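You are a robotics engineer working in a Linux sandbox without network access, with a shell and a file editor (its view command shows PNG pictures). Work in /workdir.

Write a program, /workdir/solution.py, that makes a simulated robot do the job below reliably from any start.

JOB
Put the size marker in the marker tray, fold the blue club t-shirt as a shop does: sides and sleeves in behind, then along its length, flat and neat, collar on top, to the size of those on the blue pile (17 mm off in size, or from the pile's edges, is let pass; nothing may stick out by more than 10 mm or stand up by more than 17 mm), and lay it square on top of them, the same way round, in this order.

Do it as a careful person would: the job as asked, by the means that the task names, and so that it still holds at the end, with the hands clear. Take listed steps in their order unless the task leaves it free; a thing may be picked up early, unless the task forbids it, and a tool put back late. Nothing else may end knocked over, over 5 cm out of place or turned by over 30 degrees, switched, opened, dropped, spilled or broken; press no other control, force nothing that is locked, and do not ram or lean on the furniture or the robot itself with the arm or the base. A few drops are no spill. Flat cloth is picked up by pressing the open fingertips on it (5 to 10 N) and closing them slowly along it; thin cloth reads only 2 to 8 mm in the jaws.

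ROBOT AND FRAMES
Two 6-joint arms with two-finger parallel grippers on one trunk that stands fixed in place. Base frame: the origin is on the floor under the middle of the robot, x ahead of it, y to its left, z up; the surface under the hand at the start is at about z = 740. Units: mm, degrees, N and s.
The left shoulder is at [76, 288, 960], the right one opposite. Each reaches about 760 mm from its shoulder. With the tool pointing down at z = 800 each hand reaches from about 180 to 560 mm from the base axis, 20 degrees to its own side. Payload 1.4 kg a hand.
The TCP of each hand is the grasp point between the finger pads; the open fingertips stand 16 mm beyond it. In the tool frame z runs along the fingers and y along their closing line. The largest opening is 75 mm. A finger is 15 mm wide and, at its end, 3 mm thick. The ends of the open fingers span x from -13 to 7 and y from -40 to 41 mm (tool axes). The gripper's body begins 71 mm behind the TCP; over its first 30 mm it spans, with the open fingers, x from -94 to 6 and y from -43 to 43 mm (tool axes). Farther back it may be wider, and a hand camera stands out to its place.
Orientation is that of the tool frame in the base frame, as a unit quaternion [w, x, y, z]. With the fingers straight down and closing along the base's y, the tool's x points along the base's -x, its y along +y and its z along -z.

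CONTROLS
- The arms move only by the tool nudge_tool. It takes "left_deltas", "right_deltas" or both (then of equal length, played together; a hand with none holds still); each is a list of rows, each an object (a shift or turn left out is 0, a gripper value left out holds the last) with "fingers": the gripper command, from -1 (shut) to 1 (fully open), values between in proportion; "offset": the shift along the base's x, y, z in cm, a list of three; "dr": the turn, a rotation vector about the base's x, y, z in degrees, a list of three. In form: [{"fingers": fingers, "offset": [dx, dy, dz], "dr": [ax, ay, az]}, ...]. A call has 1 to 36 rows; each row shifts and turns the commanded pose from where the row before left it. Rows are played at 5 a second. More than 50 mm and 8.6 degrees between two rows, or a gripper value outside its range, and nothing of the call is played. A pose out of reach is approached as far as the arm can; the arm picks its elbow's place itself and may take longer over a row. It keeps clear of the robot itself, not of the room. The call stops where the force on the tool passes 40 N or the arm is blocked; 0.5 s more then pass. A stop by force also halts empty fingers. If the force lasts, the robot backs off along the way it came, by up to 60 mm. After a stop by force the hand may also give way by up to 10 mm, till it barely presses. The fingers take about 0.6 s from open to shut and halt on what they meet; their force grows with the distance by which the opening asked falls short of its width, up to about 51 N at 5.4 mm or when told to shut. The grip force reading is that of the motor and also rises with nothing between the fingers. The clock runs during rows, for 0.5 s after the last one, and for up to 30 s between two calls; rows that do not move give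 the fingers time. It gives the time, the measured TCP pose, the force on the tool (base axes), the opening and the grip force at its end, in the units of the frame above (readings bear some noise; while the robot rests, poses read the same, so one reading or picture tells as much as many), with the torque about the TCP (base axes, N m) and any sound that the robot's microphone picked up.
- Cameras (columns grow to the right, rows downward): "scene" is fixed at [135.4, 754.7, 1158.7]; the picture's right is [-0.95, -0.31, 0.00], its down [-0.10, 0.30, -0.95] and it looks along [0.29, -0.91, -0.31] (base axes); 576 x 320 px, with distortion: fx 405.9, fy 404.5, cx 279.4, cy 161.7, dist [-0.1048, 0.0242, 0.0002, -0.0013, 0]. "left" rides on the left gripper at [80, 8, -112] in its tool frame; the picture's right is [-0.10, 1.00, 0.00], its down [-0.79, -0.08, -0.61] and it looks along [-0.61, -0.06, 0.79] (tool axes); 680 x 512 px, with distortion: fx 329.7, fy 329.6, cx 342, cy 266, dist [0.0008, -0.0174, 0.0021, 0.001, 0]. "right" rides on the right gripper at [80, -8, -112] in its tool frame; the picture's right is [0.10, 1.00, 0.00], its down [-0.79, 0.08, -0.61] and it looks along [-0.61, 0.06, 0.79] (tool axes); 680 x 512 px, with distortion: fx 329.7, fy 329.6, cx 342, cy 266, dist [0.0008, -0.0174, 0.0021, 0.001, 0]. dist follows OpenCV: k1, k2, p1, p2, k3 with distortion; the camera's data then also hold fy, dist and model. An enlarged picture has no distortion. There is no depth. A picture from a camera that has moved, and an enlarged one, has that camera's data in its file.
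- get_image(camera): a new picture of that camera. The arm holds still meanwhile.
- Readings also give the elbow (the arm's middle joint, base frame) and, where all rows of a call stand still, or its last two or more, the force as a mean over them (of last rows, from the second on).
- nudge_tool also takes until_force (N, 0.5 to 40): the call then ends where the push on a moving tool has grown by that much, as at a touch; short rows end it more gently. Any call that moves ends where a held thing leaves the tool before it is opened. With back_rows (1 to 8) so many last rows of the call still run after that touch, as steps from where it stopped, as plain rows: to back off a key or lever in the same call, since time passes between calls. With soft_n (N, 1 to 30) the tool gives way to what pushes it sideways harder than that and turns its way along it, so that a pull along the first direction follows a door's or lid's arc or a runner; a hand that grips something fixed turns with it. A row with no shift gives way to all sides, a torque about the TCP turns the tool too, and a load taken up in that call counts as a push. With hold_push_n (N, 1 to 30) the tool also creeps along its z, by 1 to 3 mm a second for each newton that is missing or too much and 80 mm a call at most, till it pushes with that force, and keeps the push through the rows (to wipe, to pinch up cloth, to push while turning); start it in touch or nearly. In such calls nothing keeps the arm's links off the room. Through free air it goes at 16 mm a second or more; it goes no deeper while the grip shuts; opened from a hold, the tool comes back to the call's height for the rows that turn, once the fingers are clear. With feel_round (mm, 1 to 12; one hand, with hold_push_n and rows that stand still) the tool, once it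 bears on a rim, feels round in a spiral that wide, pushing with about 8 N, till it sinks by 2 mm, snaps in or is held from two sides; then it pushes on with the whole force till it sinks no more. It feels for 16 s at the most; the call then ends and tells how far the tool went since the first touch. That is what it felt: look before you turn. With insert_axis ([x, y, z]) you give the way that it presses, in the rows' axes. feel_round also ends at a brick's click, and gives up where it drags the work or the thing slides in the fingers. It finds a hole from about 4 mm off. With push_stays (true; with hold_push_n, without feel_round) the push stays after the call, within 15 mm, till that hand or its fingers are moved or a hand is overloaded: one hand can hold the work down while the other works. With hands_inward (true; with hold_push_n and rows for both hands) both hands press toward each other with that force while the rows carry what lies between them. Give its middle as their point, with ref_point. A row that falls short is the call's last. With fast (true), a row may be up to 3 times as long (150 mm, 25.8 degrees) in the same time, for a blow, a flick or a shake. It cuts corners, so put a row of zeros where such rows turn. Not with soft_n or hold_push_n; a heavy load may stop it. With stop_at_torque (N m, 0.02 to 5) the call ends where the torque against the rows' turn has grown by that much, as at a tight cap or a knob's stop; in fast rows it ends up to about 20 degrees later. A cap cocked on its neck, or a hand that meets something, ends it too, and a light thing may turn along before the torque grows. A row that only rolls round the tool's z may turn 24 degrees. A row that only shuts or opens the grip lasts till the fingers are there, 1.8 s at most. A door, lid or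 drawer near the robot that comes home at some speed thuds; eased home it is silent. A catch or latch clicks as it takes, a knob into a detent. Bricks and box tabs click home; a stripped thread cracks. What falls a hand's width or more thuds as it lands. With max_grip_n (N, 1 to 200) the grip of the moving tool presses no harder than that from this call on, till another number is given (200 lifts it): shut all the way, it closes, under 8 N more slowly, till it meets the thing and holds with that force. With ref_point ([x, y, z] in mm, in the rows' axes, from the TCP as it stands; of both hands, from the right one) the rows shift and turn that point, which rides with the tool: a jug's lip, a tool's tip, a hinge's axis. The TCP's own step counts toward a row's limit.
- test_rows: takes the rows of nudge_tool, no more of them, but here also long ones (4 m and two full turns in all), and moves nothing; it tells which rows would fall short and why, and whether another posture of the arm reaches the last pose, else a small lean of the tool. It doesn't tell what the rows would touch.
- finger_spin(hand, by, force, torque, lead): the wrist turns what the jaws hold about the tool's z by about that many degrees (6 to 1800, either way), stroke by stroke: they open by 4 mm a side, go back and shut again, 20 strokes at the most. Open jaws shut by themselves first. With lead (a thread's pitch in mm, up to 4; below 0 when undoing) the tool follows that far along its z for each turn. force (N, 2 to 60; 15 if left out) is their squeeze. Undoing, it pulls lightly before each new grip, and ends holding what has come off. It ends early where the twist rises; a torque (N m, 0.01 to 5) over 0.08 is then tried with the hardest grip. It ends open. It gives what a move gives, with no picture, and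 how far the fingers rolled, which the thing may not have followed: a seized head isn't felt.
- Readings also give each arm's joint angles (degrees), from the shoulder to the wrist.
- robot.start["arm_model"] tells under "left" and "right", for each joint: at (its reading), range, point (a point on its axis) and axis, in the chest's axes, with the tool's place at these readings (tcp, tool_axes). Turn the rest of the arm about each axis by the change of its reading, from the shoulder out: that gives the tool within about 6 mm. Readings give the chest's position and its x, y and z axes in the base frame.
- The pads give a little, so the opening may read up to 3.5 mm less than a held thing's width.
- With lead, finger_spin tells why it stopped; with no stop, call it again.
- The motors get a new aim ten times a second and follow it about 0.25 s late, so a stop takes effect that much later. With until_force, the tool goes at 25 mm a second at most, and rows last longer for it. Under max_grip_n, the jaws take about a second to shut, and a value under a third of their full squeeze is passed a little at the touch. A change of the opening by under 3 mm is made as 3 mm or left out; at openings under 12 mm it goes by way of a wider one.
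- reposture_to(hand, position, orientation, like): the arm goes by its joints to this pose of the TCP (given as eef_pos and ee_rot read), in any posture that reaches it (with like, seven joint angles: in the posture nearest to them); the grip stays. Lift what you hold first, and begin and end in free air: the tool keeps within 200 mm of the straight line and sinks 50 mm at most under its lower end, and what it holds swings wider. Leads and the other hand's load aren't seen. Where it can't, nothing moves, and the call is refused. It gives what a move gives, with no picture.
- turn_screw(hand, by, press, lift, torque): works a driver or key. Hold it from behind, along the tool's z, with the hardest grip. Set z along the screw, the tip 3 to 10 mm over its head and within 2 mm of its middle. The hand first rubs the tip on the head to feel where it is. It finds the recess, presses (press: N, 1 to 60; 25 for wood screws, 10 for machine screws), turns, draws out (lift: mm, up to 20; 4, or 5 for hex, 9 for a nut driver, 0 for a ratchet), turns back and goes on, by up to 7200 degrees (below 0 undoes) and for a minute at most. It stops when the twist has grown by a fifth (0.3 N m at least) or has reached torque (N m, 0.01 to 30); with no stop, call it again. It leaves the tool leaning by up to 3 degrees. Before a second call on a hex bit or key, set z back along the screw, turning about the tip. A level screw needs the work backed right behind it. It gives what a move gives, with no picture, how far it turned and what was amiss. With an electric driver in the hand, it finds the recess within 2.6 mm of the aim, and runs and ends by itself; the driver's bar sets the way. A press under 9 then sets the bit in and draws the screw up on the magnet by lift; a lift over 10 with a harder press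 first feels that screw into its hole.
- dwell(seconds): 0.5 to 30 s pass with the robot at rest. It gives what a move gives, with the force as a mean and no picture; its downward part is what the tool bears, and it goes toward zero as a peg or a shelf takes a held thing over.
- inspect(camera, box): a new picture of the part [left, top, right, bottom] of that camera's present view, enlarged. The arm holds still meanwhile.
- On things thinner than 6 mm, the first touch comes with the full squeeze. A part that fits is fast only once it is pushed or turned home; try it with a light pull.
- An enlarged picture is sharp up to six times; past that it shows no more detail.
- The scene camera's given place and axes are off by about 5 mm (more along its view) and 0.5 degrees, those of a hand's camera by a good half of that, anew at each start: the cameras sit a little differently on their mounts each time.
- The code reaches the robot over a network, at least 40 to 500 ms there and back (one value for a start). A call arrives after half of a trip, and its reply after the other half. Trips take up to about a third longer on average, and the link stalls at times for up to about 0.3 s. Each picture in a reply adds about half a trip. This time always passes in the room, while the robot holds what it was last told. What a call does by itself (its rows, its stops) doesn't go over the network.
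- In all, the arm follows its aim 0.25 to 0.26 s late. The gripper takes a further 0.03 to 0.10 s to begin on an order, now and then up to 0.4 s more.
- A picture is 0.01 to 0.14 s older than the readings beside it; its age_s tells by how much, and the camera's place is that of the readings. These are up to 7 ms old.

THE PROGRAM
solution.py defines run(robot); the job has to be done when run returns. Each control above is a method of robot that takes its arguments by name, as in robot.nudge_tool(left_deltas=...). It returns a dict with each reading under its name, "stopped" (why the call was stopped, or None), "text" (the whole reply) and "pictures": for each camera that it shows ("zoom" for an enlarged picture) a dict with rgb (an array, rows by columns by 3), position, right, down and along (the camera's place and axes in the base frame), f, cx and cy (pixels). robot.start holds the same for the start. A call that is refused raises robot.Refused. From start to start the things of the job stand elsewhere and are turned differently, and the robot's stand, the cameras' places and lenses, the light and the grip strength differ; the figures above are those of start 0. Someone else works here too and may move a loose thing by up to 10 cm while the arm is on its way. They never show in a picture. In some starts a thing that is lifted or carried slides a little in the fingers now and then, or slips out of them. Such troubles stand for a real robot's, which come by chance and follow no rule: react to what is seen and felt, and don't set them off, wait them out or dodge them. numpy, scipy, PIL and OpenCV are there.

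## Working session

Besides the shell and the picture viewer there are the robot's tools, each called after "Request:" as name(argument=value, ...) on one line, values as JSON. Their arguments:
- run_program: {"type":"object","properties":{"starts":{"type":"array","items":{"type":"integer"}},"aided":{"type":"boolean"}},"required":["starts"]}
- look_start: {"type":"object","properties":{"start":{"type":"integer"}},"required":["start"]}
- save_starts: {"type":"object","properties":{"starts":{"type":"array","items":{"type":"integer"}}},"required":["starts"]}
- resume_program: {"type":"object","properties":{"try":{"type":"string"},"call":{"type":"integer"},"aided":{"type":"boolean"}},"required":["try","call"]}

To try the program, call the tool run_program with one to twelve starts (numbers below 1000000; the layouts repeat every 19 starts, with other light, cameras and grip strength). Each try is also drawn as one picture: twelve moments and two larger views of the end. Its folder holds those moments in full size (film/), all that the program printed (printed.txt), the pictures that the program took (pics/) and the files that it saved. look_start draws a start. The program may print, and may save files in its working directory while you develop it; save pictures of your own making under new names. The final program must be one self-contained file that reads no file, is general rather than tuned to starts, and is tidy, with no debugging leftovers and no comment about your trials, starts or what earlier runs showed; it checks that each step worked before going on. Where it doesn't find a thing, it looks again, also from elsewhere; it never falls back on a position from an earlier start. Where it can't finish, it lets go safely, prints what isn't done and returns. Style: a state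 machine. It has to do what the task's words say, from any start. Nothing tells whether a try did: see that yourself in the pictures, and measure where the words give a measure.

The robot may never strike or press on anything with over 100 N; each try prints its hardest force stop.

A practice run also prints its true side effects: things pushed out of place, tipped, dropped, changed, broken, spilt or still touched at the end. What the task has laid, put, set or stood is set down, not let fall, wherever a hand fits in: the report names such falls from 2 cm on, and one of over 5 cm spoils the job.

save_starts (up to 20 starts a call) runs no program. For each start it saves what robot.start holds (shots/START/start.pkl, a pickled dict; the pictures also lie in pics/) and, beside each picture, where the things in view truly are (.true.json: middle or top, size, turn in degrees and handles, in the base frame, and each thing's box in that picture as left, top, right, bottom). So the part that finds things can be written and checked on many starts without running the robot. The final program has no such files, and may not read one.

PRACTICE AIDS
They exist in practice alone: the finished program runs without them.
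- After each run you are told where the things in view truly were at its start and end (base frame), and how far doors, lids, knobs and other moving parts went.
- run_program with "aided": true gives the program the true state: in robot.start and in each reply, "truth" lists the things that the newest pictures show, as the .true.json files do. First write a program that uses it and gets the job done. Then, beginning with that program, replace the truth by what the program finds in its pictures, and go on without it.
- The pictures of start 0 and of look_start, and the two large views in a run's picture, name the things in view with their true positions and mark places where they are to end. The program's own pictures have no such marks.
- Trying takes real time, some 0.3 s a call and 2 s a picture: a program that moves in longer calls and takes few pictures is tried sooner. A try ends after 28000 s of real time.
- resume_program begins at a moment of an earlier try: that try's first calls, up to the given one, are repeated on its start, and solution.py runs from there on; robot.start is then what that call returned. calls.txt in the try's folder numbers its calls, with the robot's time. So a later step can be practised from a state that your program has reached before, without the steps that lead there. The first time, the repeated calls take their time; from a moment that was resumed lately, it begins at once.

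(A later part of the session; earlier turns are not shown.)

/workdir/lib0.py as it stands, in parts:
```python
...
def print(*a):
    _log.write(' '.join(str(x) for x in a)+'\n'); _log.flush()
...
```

```bash
cd /workdir; sed -n 128,215p core.py; cat ops3.py ops4.py; cat multi.py res.py; ls runs; ls runs/020*/ | head -30
```

```text
        wanted = np.hypot(radius, height)
        span = np.clip(wanted, 30, self.UPPER + self.FORE - 0.01)
        elbow = np.degrees(np.arccos((self.UPPER ** 2 + self.FORE ** 2 - span ** 2) / (2 * self.UPPER * self.FORE)))
        shoulder = np.degrees(np.arctan2(radius, height)
                              - np.arccos((self.UPPER ** 2 + span ** 2 - self.FORE ** 2) / (2 * self.UPPER * span)))
        elbow -= self.ELBOW_BEND
        pivot = cross(normal, link)
        joints = np.array([np.degrees(swing), shoulder, elbow, np.degrees(dip) - shoulder + elbow - 90,
                           90 + np.degrees(np.arcsin(np.clip(z @ normal, -1, 1))),
                           np.degrees(np.arctan2(cross(pivot, x) @ z, pivot @ x))])
        return joints, self.spare(joints) - abs(wanted - span)

    def spare(self, joints):
        return np.minimum(joints - self.LIMITS[:, 0], self.LIMITS[:, 1] - joints).min()

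    def droop(self, joints):
        """Degrees by which the joints give under the arm's own weight."""
        points, normal, pivot, pose = self.chain(joints)
        centres = np.vstack([(points[:3] + points[1:]) / 2, points[3] + 50 * pose.axes[:, 2]])
        weights = np.array([1.4, 1.0, 0.47, 1.2]) * 9.81e-3
        torques = np.array([cross(weights[i:] @ (centres[i:] - points[i]), -UP) @ axis
                            for i, axis in enumerate((normal, -normal, normal, -pivot))])
        return np.r_[0, self.SAG * torques + self.PLAY * np.tanh(torques / 0.1), 0]

    def placed(self, bent_joints, errors):
        pose, mount = self.chain(bent_joints + errors[:6])[3], turn(errors[9:12])
        return Pose(mount @ (pose.tip - self.PIVOT) + self.PIVOT + errors[6:9], mount @ pose.axes)

    def true_pose(self, reading):
        joints = self.joints(reading)[0]
        return self.placed(joints + self.droop(joints), self.errors)

    def solve(self, pose):
        """Joint readings at which the tool truly has this pose, and the degrees to spare."""
        back = turn(-self.errors[9:12])
        joints, spare = self.joints(Pose(back @ (pose.tip - self.PIVOT - self.errors[6:9]) + self.PIVOT,
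                                         back @ pose.axes))
        joints = joints - self.errors[:6] - self.droop(joints)
        return joints, min(spare, self.spare(joints))

    def reading_for(self, pose):
        return self.chain(self.solve(pose)[0])[3]

    def balls(self, pose):
        """Balls (x, y, z, radius) that cover the whole arm."""
        joints = self.joints(pose)[0]
        (shoulder, elbow, knuckle, wrist), _, pivot, _ = self.chain(joints)
        slope = np.radians(joints[1] - joints[2] + 90)
        crank = elbow + 60 * (np.sin(slope) * toward(joints[0]) + np.cos(slope) * UP)
        links = [(shoulder, elbow, 42, 7), (elbow, crank, 50, 2), (crank, knuckle, 38, 7), (knuckle, wrist, 42, 2),
                 (wrist + 45 * pivot, wrist + 70 * pivot, 42, 2), (wrist, wrist + 70 * pose.axes[:, 2], 34, 3)]
        hand = np.c_[pose.tip + (self.BALLS[:, :3] - TIP) @ pose.axes.T, self.BALLS[:, 3]]
        return np.vstack([np.c_[np.linspace(a, b, n), np.full(n, radius)] for a, b, radius, n in links] + [hand])

    def reaching(self, tip, facing, least=0.0, heading=None, spare=6.0):
        """The most upright pose with the fingertips at `tip` that the arm can take."""
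        heading = bearing(tip - self.base) if heading is None else heading
        poses = (Pose(np.array(tip, float), tool_axes(facing, lean, heading)) for lean in np.arange(least, 91, 2.0))
        best = (-np.inf, None)
        for pose in poses:
            margin = self.solve(pose)[1]
            if margin >= spare:
                return pose
            best = max(best, (margin, pose), key=lambda item: item[0])
        return best[1]


def gap_between(first, second):
    distances = np.linalg.norm(first[:, None, :3] - second[None, :, :3], axis=2)
    return (distances - first[:, None, 3] - second[None, :, 3]).min()


def gap_to_stand(balls):
    """Clearance from the shelf that carries the arms."""
    outside = np.maximum(np.c_[balls[7:, 0] - 170, np.abs(balls[7:, 1]) - 440, balls[7:, 2] - 850], 0)
    return (np.linalg.norm(outside, axis=1) - balls[7:, 3]).min()


# ---------------------------------------------------------------- pictures

class View:
    """A picture with the true pose of its camera."""

    def __init__(self, picture, hidden=None):
        self.rgb = np.asarray(picture["rgb"])
        self.centre = np.array(picture["position"], float)
        self.axes = Rotation.from_matrix(np.c_[picture["right"], picture["down"], picture["along"]]).as_matrix()
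        self.lens = np.array([[picture["f"], 0, picture["cx"]], [0, picture.get("fy", picture["f"]), picture["cy"]],
def pitched(arm, tip, axes, heading, least=0, spare=6):
    best = (-999, None)
    for t in np.arange(least, 70, 3):
        P = Pose(np.array(tip, float), turn(t * toward(heading - 90)) @ axes); s = arm.solve(P)[1]
        if s > spare: return P
        best = max(best, (s, P), key=lambda i: i[0])
    return best[1]
def nip(rig, widths, push=7): return nip2(rig, widths, push)
def nip_old(rig, widths, push=7):
    pinch(rig, widths, push, 3, 6)
    if rig.state['stopped']: rig.robot.tag='reclose'; rig.play({h: [{'fingers': -1}] for h in widths})
def grab(rig, shirt, P, w, z=743, push=7, least=1.3):
    W = {h: w for h in P}
    for k in range(2):
        aim(rig, shirt, P, W, z); nip(rig, W, push)
        if min(rig.opening(h) for h in P) > least: return True
        log('MISSED'); go(rig, 'letgo', {h: [lifted(rig.pose(h), z) for z in (6, 10, 14, 30)] for h in P}, openings=W)
    raise Trouble('missed')
def flip(rig, shirt, W, w=36, near=242, far=622, pull=8, SL=186, SH=-214, step=22, kind=0):
    F = shirt.frame.moved((SL + SH) / 2, W); span = SL - SH; h = W + 260
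    grab(rig, shirt, line_poses(rig, F, span, 743), w)
    l, r = rig.pose('left').tip, rig.pose('right').tip; F = Frame(*((l + r) / 2)[:2], bearing(l - r)); span = np.linalg.norm(l - r)
    def at(x, z, p=pull): return line_poses(rig, Frame(x, F.y, 87 if z > 200 or x > F.x + 80 else F.yaw), span + p, 743 + z)
    run_ways(rig, 'lift', [at(F.x + 5, 25), at(F.x - 10, 150), at(near + 20, h - 70), at(near, h), at(near, h - 12)], step=step); rig.look('scene')
    first = [[at(near + 30, h - 24), at(near + 130, h - 70)], [at(near + 130, h - 70)], [at(near + 60, h - 34), at(near + 180, h - 90)]][kind]
    run_ways(rig, 'lay', first + [at(far - 110, 135), at(far - 35, 48, pull / 2), at(far, 14, 0)], step=[20, 40, 20][kind])
    rig.robot.tag = 'open'; rig.play(each(lambda h, m: [{'fingers': finger_command(22)}] * 2))
    run_ways(rig, 'off', [at(far + 4, 34, 0), at(far, 80, 0)], step=15)
    return Shirt(Frame(far - W + 28, F.y, 87).moved(-(SL + SH) / 2), [(-90, W - 14)])
def over(rig, shirt, W, w=30, arc=.75, skew=0, sleeve=(104, 247), hem=(-208, 160), step=14):
    F = shirt.frame; spots = {'left': np.array(sleeve, float), 'right': np.array(hem, float)}; n = toward(90 + skew)[:2]
    def at(a, dz=0, more=0):
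        out = {}
        for h, m in zip(HANDS, (1, -1)):
            r = spots[h] @ n - W; p = spots[h] - n * (r * (1 - np.cos(np.radians(a))) + more)
            out[h] = pitched(rig.arms[h], F.at(*p, 743 + dz + arc * r * np.sin(np.radians(a)) + 12 * min(a / 60, 1)), tool_axes(F.yaw - 90 - m * 90), F.yaw - 90)
        return out
    P = grab(rig, shirt, at(0), w)
    run_ways(rig, 'over', [at(a) for a in (20, 45, 70, 95, 120, 145, 165, 180)], step=step); rig.look('scene')
    rig.robot.tag = 'open'; rig.play(each(lambda h, m: [{'fingers': finger_command(22)}] * 2))
    run_ways(rig, 'off', [at(180, 8, 16), at(180, 70, 20)], step=15)
    return Shirt(F, list(shirt.folds) + [(90 + skew, W - 4)])
def vee(rig, F, half, z, leans=(30, 16), least=0):
    return each(lambda h, m: on_table(pitched(rig.arms[h], F.at(0, m * half, z), tool_axes(F.yaw - m * 90, leans[m < 0], F.yaw - m * 90), F.yaw, least)))
def true_shirt(rig):
    rig.look('scene'); o = rig.robot.seen['blue club t-shirt']; return rig.mine(np.array(o['own_corners'])), rig.mine(np.array(o['neck']))
def roll(rig, shirt, w=36, S=200, inset=22, land=200, pull=5, drag=150, h=205):
    (a1, w1), (a2, w2) = shirt.folds[:2]; F = shirt.frame.moved(S, (w2 - w1) / 2, (a1 + a2) / 2 + 180); half = (w1 + w2) / 2 - inset; D = S + land - drag - 12
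    def at(d, z, p=pull): return vee(rig, F.moved(d), half + p / 2, 745 + z)
    grab(rig, shirt, at(0, 0, 0), w, 746)
    run_ways(rig, 'lift', [at(10, 25), at(110, 130), at(150, h), at(150 - drag, h)], step=18); rig.look('scene')
    run_ways(rig, 'lay', [at(D - 150, h - 35), at(D - 50, 80)], step=16); rig.look('left'); rig.look('right')
    hem = F.local(true_shirt(rig)[0][:2]).mean(0); log('hem', hem, D); D = hem[0] - 226 + land
    run_ways(rig, 'lay', [at(D - 12, 40), at(D, 18, 0)], step=12)
    rig.robot.tag = 'open'; rig.play(each(lambda h, m: [{'fingers': finger_command(26)}] * 2))
    run_ways(rig, 'off', [at(D + 18, 28, 0), at(D + 18, 90, 0)], step=15)
    return Shirt(Frame(*F.moved(D - S + 14)[:2], F.yaw), [(90, (w1 + w2) / 2), (-90, (w1 + w2) / 2), (180, 0)])
def held(rig, F, half, z, pitch, vees, kind):
    out = {}
    for h, m in zip(HANDS, (1, -1)):
        best = (-999, None)
        for more in np.arange(0, 60, 3.):
            v, t = vees[m < 0] + more * (m > 0) * .8, pitch + more * (.35 if m > 0 else 1)
            P = Pose(F.at(0, m * half, z), turn(t * toward(F.yaw - 90)) @ tool_axes(F.yaw + (0 if kind == 'side' else m * 90), v, F.yaw - m * 90)); s = rig.arms[h].solve(P)[1]
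            best = max(best, (s, P), key=lambda i: i[0])
            if s > 5: break
        out[h] = best[1]
    return out
def bring(rig, shirt, pile, kind='side', w=30, S=183, out=6, pull=4, vees=(20, 14)):
    (a1, w1), (a2, w2), (a3, w3) = shirt.folds; F = shirt.frame.moved(S, (w1 - w2) / 2, (a1 + a2) / 2); half = (w1 + w2) / 2 + out - w / 2; L = S + w3
    def at(G, d, z, t, v=vees, p=pull): return held(rig, G.moved(d), half + p / 2, z, t, v, kind)
    grab(rig, shirt, at(F, 0, 747, 0, p=0), w, 752); up = (vees[0], 0); end = S - 113
    run_ways(rig, 'lift', [at(F, -5, 780, 5), at(F, -50, 880, 22), at(F, -120, 802 + L + 30, 35)], step=18); rig.look('scene')
    run_ways(rig, 'over', [at(pile, -122, 802 + L + 30, 35, up), at(pile, -122, 802 + L + 8, 35, up)], step=18); rig.look('scene')
    run_ways(rig, 'lay', [at(pile, -95, 802 + L - 6, 35, up), at(pile, -30, 802 + L - 40, 30, up), at(pile, end - 35, 895, 15, up), at(pile, end - 8, 845, 5, up), at(pile, end, 820, 0, up, 0)], step=14); rig.look('scene')
    rig.robot.tag = 'open'; rig.play(each(lambda h, m: [{'fingers': finger_command(24)}] * 2))
    run_ways(rig, 'off', [at(pile, end, 835, 0, up, 16), at(pile, end, 900, 0, up, 24)], step=15)
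def stroke(rig, hand, a, b, push=10, w=0):
    A = rig.arms[hand]; f = bearing(a - A.base); P, Q = A.reaching(a, f, 10), A.reaching(b, f, 10)
    go(rig, 'above', {hand: [lifted(P, 90), lifted(P, 45)]}, openings={hand: w}); go(rig, 'near', {hand: P}, step=12)
    rig.robot.tag = 'stroke'; rig.play({hand: [STILL] * 6 + rig.rows_along({hand: [Q]}, 12)[hand]}, hold_push_n=push); go(rig, 'up', {hand: lifted(rig.pose(hand), 70)})
def top_view(rig, F, name, z=760, R=170):
    hand = 'right'; go(rig, 'look', {'left': rest_pose(rig.arms['left'])}); T = F.at(0, 0, z); best = None
    for f in (bearing(T - rig.arms[hand].base), 0):
        for H in (960, 930, 900):
            axes = tool_axes(f, 0, f); cam = np.r_[T[:2] - 35 * toward(f)[:2], H + 128]; P = Pose(cam - axes @ ([80, 0, -112] - TIP), axes)
            if best is None and rig.arms[hand].solve(P)[1] > 3: best = P
    go(rig, 'look', {hand: watch_pose(rig.arms[hand], T, 0, 1000)}, openings={hand: 75}); v = rig.look(hand)
    im = plan_view([v], F, (-R, R), (-R, R), z, .6); c = int(R / .6); a, b = int(114.5 / .6), int(94.5 / .6); cv2.rectangle(im, (c - b, c - a), (c + b, c + a), (255, 255, 0), 1)
    cv2.imwrite(name + '.png', im[..., ::-1]); return v
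def side_view(rig, F, name, z=760):
    v = rig.sv = getattr(rig, 'sv', None) or rig.look('scene'); u = v.project(np.array([F.at(a, b, z) for a in (-135, 135) for b in (-110, 110)])); c = u.mean(0); half = max(np.ptp(u[:, 0]) / 2, 48)
    x, y = np.clip(c[0], half, 576 - half), np.clip(c[1], half * .56, 320 - half * .56)
    p = rig.robot.inspect(camera='scene', box=[int(x - half), int(y - half * .55), int(x + half), int(y + half * .55)])
    if p: cv2.imwrite(name + '.png', (255 * (p['pictures']['zoom']['rgb'][..., ::-1] / 255.) ** .7).astype(np.uint8))
def halve2(rig, shirt, w=40, inset=35, S0=-8, h=245, pull=5, push=10, leans=(30, 30), drag=0, fwd=45, tilt=24, step=20, lay=16, end=12):
    (a1, w1), (a2, w2) = shirt.folds[:2]; F = shirt.frame.moved(S0, (w1 - w2) / 2, (a1 + a2) / 2); half = (w1 + w2) / 2 - inset
    def at(d, z, p=pull, t=0): return each(lambda h, m: on_table(Pose(F.at(d, m * (half + p / 2), 745 + z), turn(t * toward(F.yaw - 90)) @ tool_axes(F.yaw - m * 90, leans[m < 0], F.yaw - m * 90))))
    grab(rig, shirt, at(0, 0, 0), w, 749, push)
    run_ways(rig, 'lift', [at(0, 30), at(fwd * .45, 120, t=tilt * .4), at(fwd, h, t=tilt)], step=step); rig.look('scene')
    run_ways(rig, 'lay', [at(fwd - 30, h - 30, t=tilt * .8), at(fwd - 135, 105, t=8), at(fwd - 195 - drag, 35), at(fwd - 215 - drag, end, 0)], step=lay)
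    rig.robot.tag = 'open'; rig.play(each(lambda h, m: [{'fingers': finger_command(26)}] * 2))
    run_ways(rig, 'off', [at(fwd - 223 - drag, 40, 0), at(fwd - 225 - drag, 90, 0)], step=15)
    return Frame(*F.at(fwd - 215 - drag + 103, 0)[:2], F.yaw)
# multi.py run out cols name...: labelled sheet of several saved views
import sys,glob,re,cv2,numpy as np
run,out,cols=sys.argv[1],sys.argv[2],int(sys.argv[3]); items=[]; W=int(__import__('os').environ.get('W',1600))//cols; rows=[]
for d in glob.glob(f'runs/{run}_start*'):
    t=open(d+'/log.txt').read(); items.append(((re.findall(r'KIND (.*)',t) or [''])[0],int(d.split('start')[1]),d))
items.sort()
for name in sys.argv[4:]:
    ims=[]
    for k,s,d in items:
        f=f'{d}/{name}.png'; im=cv2.imread(f) if glob.glob(f) else None
        if im is not None and im.shape[1]==700: im=im[40:440] if name in('v2','v3') else im[:600,100:600]
        ims.append((im,f'{s} {k}'))
    H=max([int(W*i.shape[0]/i.shape[1]) for i,_ in ims if i is not None]+[10]); L=[]
    for im,lab in ims:
        im=np.zeros((H,W,3),np.uint8) if im is None else cv2.resize(im,(W,H),interpolation=cv2.INTER_AREA)
        cv2.putText(im,lab,(4,H-6),0,.5,(0,255,0),1); L.append(im)
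    L+=[L[0]*0]*(-len(L)%cols); rows+=[np.hstack(L[i:i+cols]) for i in range(0,len(L),cols)]
cv2.imwrite(f'tmp/{out}.png',np.vstack(rows))
# res.py run name [cols]: sheet of v<name>.png / s<name>.png labelled with KIND and last top_z
import sys,glob,re,cv2,numpy as np
run,name=sys.argv[1:3]; items=[]
for d in glob.glob(f'runs/{run}_start*'):
    t=open(d+'/log.txt').read(); k=(re.findall(r'KIND (.*)',t) or [''])[0]; z=re.findall(r'centre=\[.*?(\d+)\] top_z=(\d+)',t); z=z[-1] if z else ('','')
    items.append((k,int(d.split('start')[1]),d,z))
items.sort(); cols=int(sys.argv[3]) if len(sys.argv)>3 else 4
for p,size,out in (('v',(1600//cols,1600//cols),'a'),('s',(1600//cols,880//cols),'b')):
    ims=[]
    for k,s,d,z in items:
        im=cv2.imread(f'{d}/{p}{name}.png') if glob.glob(f'{d}/{p}{name}.png') else None
        im=np.zeros((size[1],size[0],3),np.uint8) if im is None else cv2.resize(im,size,interpolation=cv2.INTER_AREA)
        cv2.putText(im,f'{s} {k} {z[0]}/{z[1]}',(4,size[1]-8),0,.6,(0,255,0),2); ims.append(im)
    while len(ims)%cols: ims.append(ims[0]*0)
    cv2.imwrite(f'tmp/{out}.png',np.vstack([np.hstack(ims[i:i+cols]) for i in range(0,len(ims),cols)]))
002_start0
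003_start15
004_start15
005_start15
005_start9
006_start15
007_start15
007_start17
008_start15
008_start17
009_start0
009_start15
009_start17
009_start9
010_start0
010_start15
010_start17
010_start9
011_start0
011_start15
011_start17
011_start2
011_start4
011_start9
012_start0
012_start15
012_start17
012_start28
012_start3
012_start34
012_start4
012_start9
013_start0
013_start12
013_start14
013_start15
013_start17
013_start18
013_start3
013_start4
013_start7
013_start9
014_start0
014_start12
014_start15
014_start17
014_start3
014_start4
014_start7
014_start9
015_start0
015_start12
015_start17
015_start18
015_start2
015_start3
015_start4
015_start9
016_start0
016_start12
016_start15
016_start17
016_start3
016_start4
016_start7
016_start9
017_start17
018_start17
019_start17
020_start0
020_start12
020_start14
020_start15
020_start17
020_start18
020_start28
020_start3
020_start34
020_start4
020_start7
020_start9
021_start0
021_start12
021_start15
021_start17
021_start18
021_start2
021_start28
021_start3
021_start34
021_start4
021_start7
021_start9
022_start0
022_start17
022_start18
022_start2
022_start3
022_start4
022_start7
022_start9
023_start0
023_start12
023_start17
023_start18
023_start2
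023_start3
023_start4
023_start9
runs/020_start0/:
calls.txt
film
film.png
log.txt
pics
printed.txt
s5.png
solution.py
v1.png
v2.png
v3.png
v4.png
v5.png

runs/020_start12/:
calls.txt
film
film.png
log.txt
pics
printed.txt
s5.png
solution.py
v1.png
v2.png
v3.png
v4.png
v5.png
```

View /workdir/start0/pics/000_scene.png

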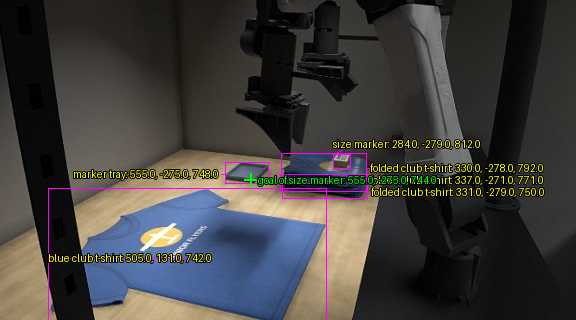

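```bash
cd /workdir; W=1600 python3 multi.py 020 a 6 v4 v5 s5; python3 -c "
import cv2; print(cv2.imread('tmp/a.png').shape)"; grep truth runs/020_start0/log.txt | tail -3; cat shots/0/pics/000_scene.true.json | head -c 2500
```

```text
(1464, 1596, 3)
   truth centre=[402, 9, 763] top_z=796 own_corners=[[468, 65, 749], [456, -43, 753], [392, 53, 776], [401, -58, 766]] lies_open=0.15 neck=[456, 14, 750]
   truth centre=[402, 9, 766] top_z=803 own_corners=[[468, 66, 748], [456, -43, 751], [392, 54, 784], [400, -57, 776]] lies_open=0.15 neck=[457, 15, 749]
   truth centre=[402, 9, 766] top_z=803 own_corners=[[468, 66, 748], [456, -43, 751], [392, 54, 784], [399, -57, 776]] lies_open=0.15 neck=[457, 15, 749]
{"time_s": 0.0, "things": [{"name": "size marker", "centre": [284.0, -279.0, 812.0], "size": [60.0, 38.0, 20.0], "yaw": -88.0, "tilt": 0, "foot_top_z": [802.0, 822.0], "box": [333, 154, 350, 168]}, {"name": "tray", "top": [555.0, -275.0, 744.0], "size": [112.0, 82.0], "yaw": -90.0}, {"name": "blue club t-shirt", "centre": [505.0, 131.0, 742.0], "corners": [[621.0, -121.0, 743.0], [619.0, 384.0, 743.0], [273.0, 297.0, 742.0], [274.0, -36.0, 742.0]], "top_z": 748.0, "own_corners": [[273.0, 297.0, 742.0], [274.0, -36.0, 742.0], [621.0, -121.0, 743.0], [619.0, 384.0, 743.0]], "lies_open": 1.0, "neck": [708.0, 132.0, 742.0], "box": [48, 188, 326, 324]}, {"name": "folded club t-shirt", "centre": [330.0, -278.0, 792.0], "size": [189.0, 229.0, 21.0], "yaw": -88.0, "tilt": 0, "foot_top_z": [782.0, 802.0], "box": [281, 153, 366, 183]}, {"name": "folded club t-shirt", "centre": [337.0, -271.0, 771.0], "size": [189.0, 229.0, 21.0], "yaw": -87.0, "tilt": 0, "foot_top_z": [758.0, 783.0], "box": [280, 174, 366, 191]}, {"name": "folded club t-shirt", "centre": [331.0, -279.0, 750.0],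 "size": [189.0, 229.0, 21.0], "yaw": -90.0, "tilt": 0, "foot_top_z": [738.0, 762.0], "box": [282, 174, 367, 198]}, {"name": "marker tray", "centre": [555.0, -275.0, 748.0], "size": [120.0, 90.0, 16.0], "yaw": -90.0, "tilt": 0, "foot_top_z": [740.0, 756.0], "box": [225, 162, 268, 183]}]}
```

View /workdir/tmp/a.png

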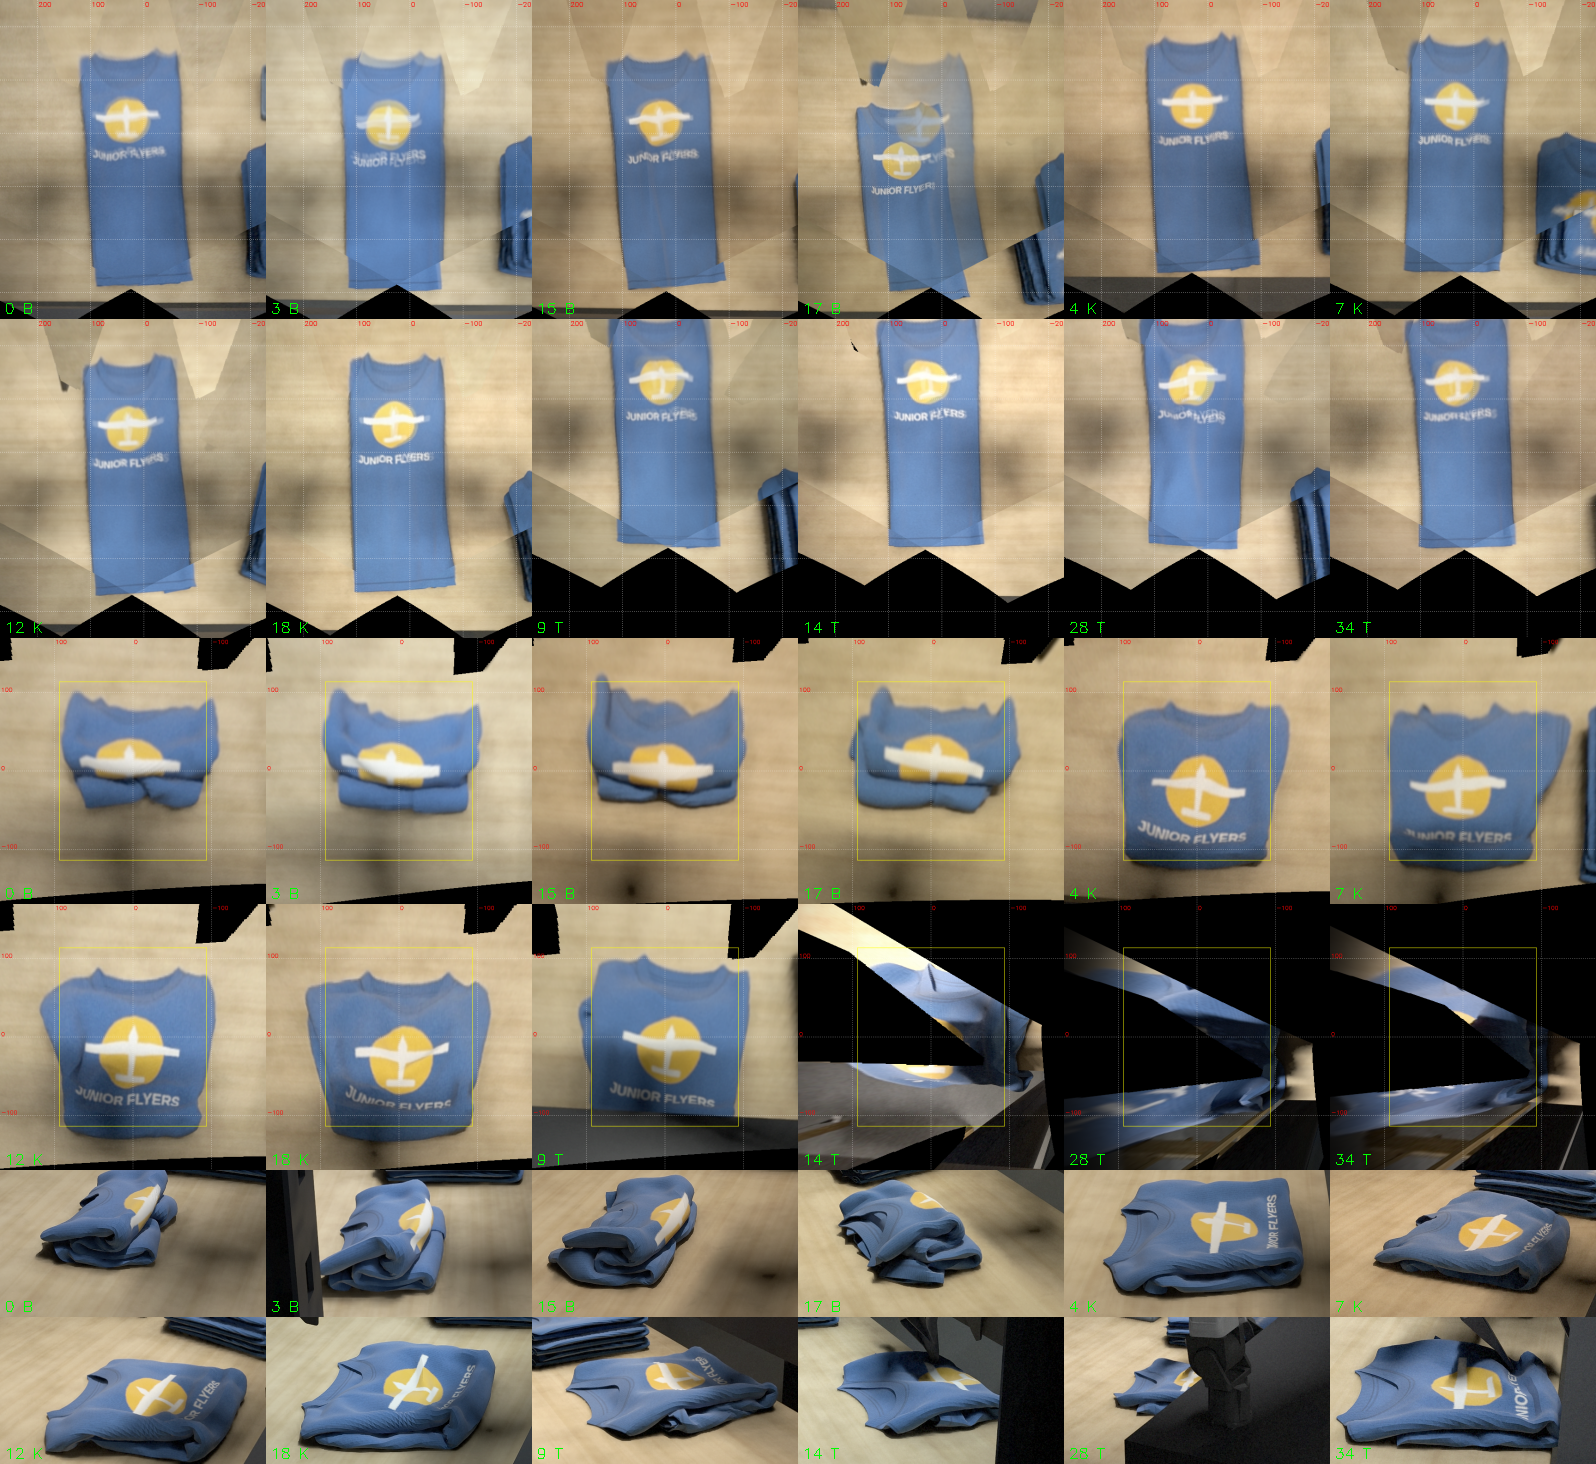

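```bash
cd /workdir; for s in 0 3 15 17; do echo == $s; grep -A40 "span" runs/020_start$s/log.txt | grep -E "span|truth|\[lift\]|\[lay\]|pinch" | cut -c1-210 | head -11; ls runs/020_start$s/pics | grep scene.png | tail -7 | tr '\n' ' '; done; cat sheet.py
```

```text
== 0
span 99.50849545459738 75.97566094194583
50 [lift] t=102.0 rt=49  | l [ 500.9   67.2 1080.6] F[-3  0 -3] w4.0 g50.5 | r [ 508.7  -25.2 1081.7] F[-5  0 -2] w5.2 g50.9
   truth centre=[502, 18, 983] top_z=1099 own_corners=[[528, 50, 774], [518, -22, 774], [501, 61, 1074], [508, -48, 1070]] lies_open=0.09 neck=[539, 20, 1008]
   truth centre=[496, 17, 982] top_z=1098 own_corners=[[504, 48, 770], [498, -32, 772], [500, 62, 1074], [506, -48, 1068]] lies_open=0.1 neck=[537, 20, 1007]
52 [lay] t=107.4 rt=57  | l [475.3  68.  897.2] F[-3 -2 -1] w4.0 g51.6 | r [482.8 -27.6 896.1] F[-4  1 -1] w5.2 g50.9
   truth centre=[440, 13, 827] top_z=916 own_corners=[[469, 67, 750], [462, -37, 751], [472, 62, 888], [478, -49, 882]] lies_open=0.18 neck=[494, 19, 814]
   truth centre=[441, 14, 827] top_z=916 own_corners=[[469, 67, 750], [462, -37, 751], [472, 62, 888], [479, -49, 882]] lies_open=0.18 neck=[498, 19, 815]
54 [lay] t=110.8 rt=31  | l [387.5  62.1 781.4] F[ 1 -3  1] w4.0 g51.0 | r [392.6 -33.8 779.4] F[3 5 1] w5.0 g50.8
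   truth centre=[398, 10, 763] top_z=799 own_corners=[[467, 67, 751], [453, -42, 758], [383, 55, 774], [391, -56, 771]] lies_open=0.15 neck=[452, 15, 756]
   truth centre=[399, 10, 763] top_z=799 own_corners=[[467, 67, 751], [454, -42, 757], [384, 55, 773], [392, -56, 770]] lies_open=0.15 neck=[453, 15, 756]
   truth centre=[402, 9, 763] top_z=796 own_corners=[[468, 65, 749], [456, -43, 753], [392, 53, 776], [401, -58, 766]] lies_open=0.15 neck=[456, 14, 750]
000_scene.png 001_scene.png 067_scene.png 069_scene.png 071_scene.png 079_scene.png == 3
span 101.48283009431563 88.78404270739047
50 [lift] t=111.8 rt=39  | l [ 498.    74.9 1079.5] F[-4  0 -3] w3.8 g58.0 | r [ 498.8  -30.1 1079.9] F[-4 -1 -3] w6.1 g26.2
   truth centre=[489, 28, 981] top_z=1098 own_corners=[[502, 42, 777], [503, -11, 775], [504, 70, 1070], [495, -34, 1060]] lies_open=0.1 neck=[527, 35, 1002]
   truth centre=[484, 27, 981] top_z=1098 own_corners=[[485, 37, 776], [486, -17, 774], [503, 70, 1070], [494, -34, 1060]] lies_open=0.11 neck=[530, 35, 1004]
52 [lay] t=117.3 rt=36  | l [477.7  75.9 894.9] F[-4 -1 -2] w3.8 g58.0 | r [478.  -29.9 895.3] F[0 2 1] w6.1 g25.7
   truth centre=[435, 28, 826] top_z=914 own_corners=[[464, 55, 746], [455, -20, 762], [478, 72, 881], [470, -33, 874]] lies_open=0.19 neck=[494, 36, 811]
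   truth centre=[435, 28, 825] top_z=914 own_corners=[[464, 55, 746], [455, -20, 761], [478, 72, 881], [469, -33, 873]] lies_open=0.19 neck=[489, 36, 810]
54 [lay] t=121.0 rt=26  | l [385.1  72.6 779.6] F[ 2 -1  1] w3.5 g58.5 | r [384.9 -28.4 778.8] F[2 1 1] w5.1 g58.4
   truth centre=[393, 27, 763] top_z=802 own_corners=[[464, 52, 745], [450, -31, 756], [390, 70, 773], [385, -34, 764]] lies_open=0.15 neck=[451, 31, 759]
   truth centre=[397, 27, 764] top_z=803 own_corners=[[465, 52, 745], [451, -32, 753], [402, 70, 777], [395, -33, 766]] lies_open=0.16 neck=[460, 30, 747]
   truth centre=[396, 27, 765] top_z=807 own_corners=[[465, 52, 745], [451, -32, 753], [401, 71, 782], [394, -33, 773]] lies_open=0.16 neck=[459, 30, 746]
000_scene.png 001_scene.png 068_scene.png 070_scene.png 072_scene.png 080_scene.png == 15
span 104.5920324302474 80.00049579298064
48 [lift] t=122.4 rt=42  | l [ 501.5   77.5 1079. ] F[-2  0 -2] w4.9 g31.6 | r [ 507.6  -18.6 1080.7] F[-2  0 -2] w6.1 g23.7
   truth centre=[514, 35, 981] top_z=1095 own_corners=[[527, 81, 761], [544, 6, 778], [509, 81, 1074], [522, -21, 1067]] lies_open=0.1 neck=[553, 43, 1005]
   truth centre=[504, 33, 980] top_z=1094 own_corners=[[502, 78, 759], [503, 0, 775], [507, 82, 1073], [520, -21, 1066]] lies_open=0.12 neck=[548, 43, 1003]
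50 [lay] t=128.3 rt=45  | l [473.9  76.5 898.5] F[-3 -2 -1] w4.8 g31.0 | r [481.1 -24.4 898.1] F[-4  0 -1] w5.1 g49.9
   truth centre=[456, 28, 828] top_z=915 own_corners=[[501, 84, 761], [497, -49, 754], [477, 79, 892], [488, -26, 881]] lies_open=0.18 neck=[503, 38, 815]
   truth centre=[456, 27, 828] top_z=916 own_corners=[[501, 84, 761], [497, -49, 754], [478, 78, 892], [488, -26, 881]] lies_open=0.18 neck=[504, 37, 815]
52 [lay] t=132.2 rt=34  | l [382.9  69.2 779.4] F[ 2 -3  0] w4.8 g31.3 | r [391.  -32.2 777.8] F[2 4 0] w4.9 g50.1
   truth centre=[413, 24, 762] top_z=802 own_corners=[[501, 88, 757], [497, -56, 755], [385, 71, 773], [401, -34, 764]] lies_open=0.17 neck=[470, 32, 772]
   truth centre=[413, 23, 762] top_z=802 own_corners=[[502, 89, 758], [497, -56, 755], [386, 70, 773], [402, -34, 764]] lies_open=0.17 neck=[471, 32, 771]
   truth centre=[416, 24, 762] top_z=799 own_corners=[[502, 90, 753], [498, -59, 754], [396, 70, 774], [406, -34, 766]] lies_open=0.17 neck=[479, 30, 763]
000_scene.png 001_scene.png 068_scene.png 070_scene.png 072_scene.png 080_scene.png == 17
span 88.53764885529017 64.69170282557079
49 [lift] t=104.7 rt=40  | l [ 490.5   82.2 1076.1] F[ 1 -4 -2] w5.1 g54.2 | r [ 497.9   -3.  1081.1] F[-3  1 -2] w3.9 g53.8
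   truth centre=[508, 32, 979] top_z=1093 own_corners=[[521, 80, 773], [530, -5, 764], [507, 69, 1073], [516, -35, 1068]] lies_open=0.09 neck=[547, 21, 1008]
   truth centre=[501, 31, 979] top_z=1092 own_corners=[[491, 79, 771], [515, -17, 762], [505, 70, 1072], [514, -35, 1067]] lies_open=0.11 neck=[543, 21, 1006]
51 [lay] t=110.3 rt=44  | l [463.   83.3 901.7] F[-2 -2 -1] w4.7 g53.5 | r [472.6  -4.5 899.1] F[-4  2 -1] w3.9 g54.5
   truth centre=[449, 32, 830] top_z=918 own_corners=[[471, 98, 744], [488, -14, 756], [478, 70, 897], [486, -33, 885]] lies_open=0.19 neck=[508, 23, 824]
   truth centre=[449, 32, 830] top_z=918 own_corners=[[471, 98, 744], [488, -14, 756], [478, 70, 897], [487, -33, 885]] lies_open=0.19 neck=[509, 23, 824]
53 [lay] t=113.9 rt=30  | l [373.1  71.8 780.6] F[ 1 -3  2] w4.7 g54.3 | r [381.8 -15.6 775.4] F[2 4 1] w3.9 g53.6
   truth centre=[405, 25, 762] top_z=798 own_corners=[[467, 100, 750], [479, -18, 757], [389, 58, 777], [398, -45, 761]] lies_open=0.16 neck=[464, 14, 761]
   truth centre=[406, 24, 762] top_z=798 own_corners=[[467, 100, 749], [479, -18, 757], [390, 58, 777], [398, -45, 761]] lies_open=0.16 neck=[465, 14, 760]
   truth centre=[408, 25, 762] top_z=794 own_corners=[[468, 99, 745], [480, -18, 755], [398, 59, 774], [404, -43, 763]] lies_open=0.17 neck=[471, 17, 757]
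000_scene.png 001_scene.png 066_scene.png 068_scene.png 070_scene.png 078_scene.png import sys,cv2,glob,numpy as np,os
# usage: sheet.py out cols w files...
out,cols,w=sys.argv[1],int(sys.argv[2]),int(sys.argv[3]); fs=sys.argv[4:]
ims=[]
for f in fs:
    im=cv2.imread(f); im=cv2.resize(im,(w,int(im.shape[0]*w/im.shape[1])),interpolation=cv2.INTER_AREA)
    im=(255*(im/255.)**(1 if "/v" in f else 0.75)).astype(np.uint8)
    cv2.putText(im,(f.split("/")[1][-7:]+" " if f.startswith("runs") else "")+os.path.basename(f)[:-4],(5,16),0,0.5,(0,255,0),1); ims.append(im)
rows=[]
for k in range(0,len(ims),cols):
    r=ims[k:k+cols]; h=max(i.shape[0] for i in r); R=np.zeros((h,w*cols,3),np.uint8)
    for j,i in enumerate(r): R[:i.shape[0],j*w:(j+1)*w]=i
    rows.append(R)
cv2.imwrite(out,np.vstack(rows))
```

```bash
cd /workdir; for s in 4 7 12 18; do ls runs/020_start$s/pics | grep scene.png | tr '\n' ' '; echo; done; python3 sheet.py tmp/a.png 3 576 runs/020_start0/pics/067_scene.png runs/020_start3/pics/068_scene.png runs/020_start15/pics/068_scene.png runs/020_start0/pics/069_scene.png runs/020_start3/pics/070_scene.png runs/020_start15/pics/070_scene.png $(for s in 4 7 12; do ls runs/020_start$s/pics/*scene.png | sed -n 3p; done); python3 res.py 016 4 2>/dev/null; ls runs/016_start7
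```

```text
000_scene.png 001_scene.png 065_scene.png 075_scene.png 
000_scene.png 001_scene.png 066_scene.png 076_scene.png 
000_scene.png 001_scene.png 068_scene.png 078_scene.png 
000_scene.png 001_scene.png 065_scene.png 075_scene.png 
calls.txt
film
film.png
log.txt
pics
printed.txt
s3.png
s5.png
solution.py
v1.png
v2.png
v3.png
v4.png
v5.png
```

```bash
cd /workdir; python3 sheet.py tmp/c.png 3 576 runs/020_start0/pics/067_scene.png runs/020_start3/pics/068_scene.png runs/020_start15/pics/068_scene.png runs/020_start0/pics/069_scene.png runs/020_start3/pics/070_scene.png runs/020_start15/pics/070_scene.png $(for s in 4 7 12; do ls runs/020_start$s/pics/*scene.png | sed -n 3p; done)
```

```text
(no output)
```

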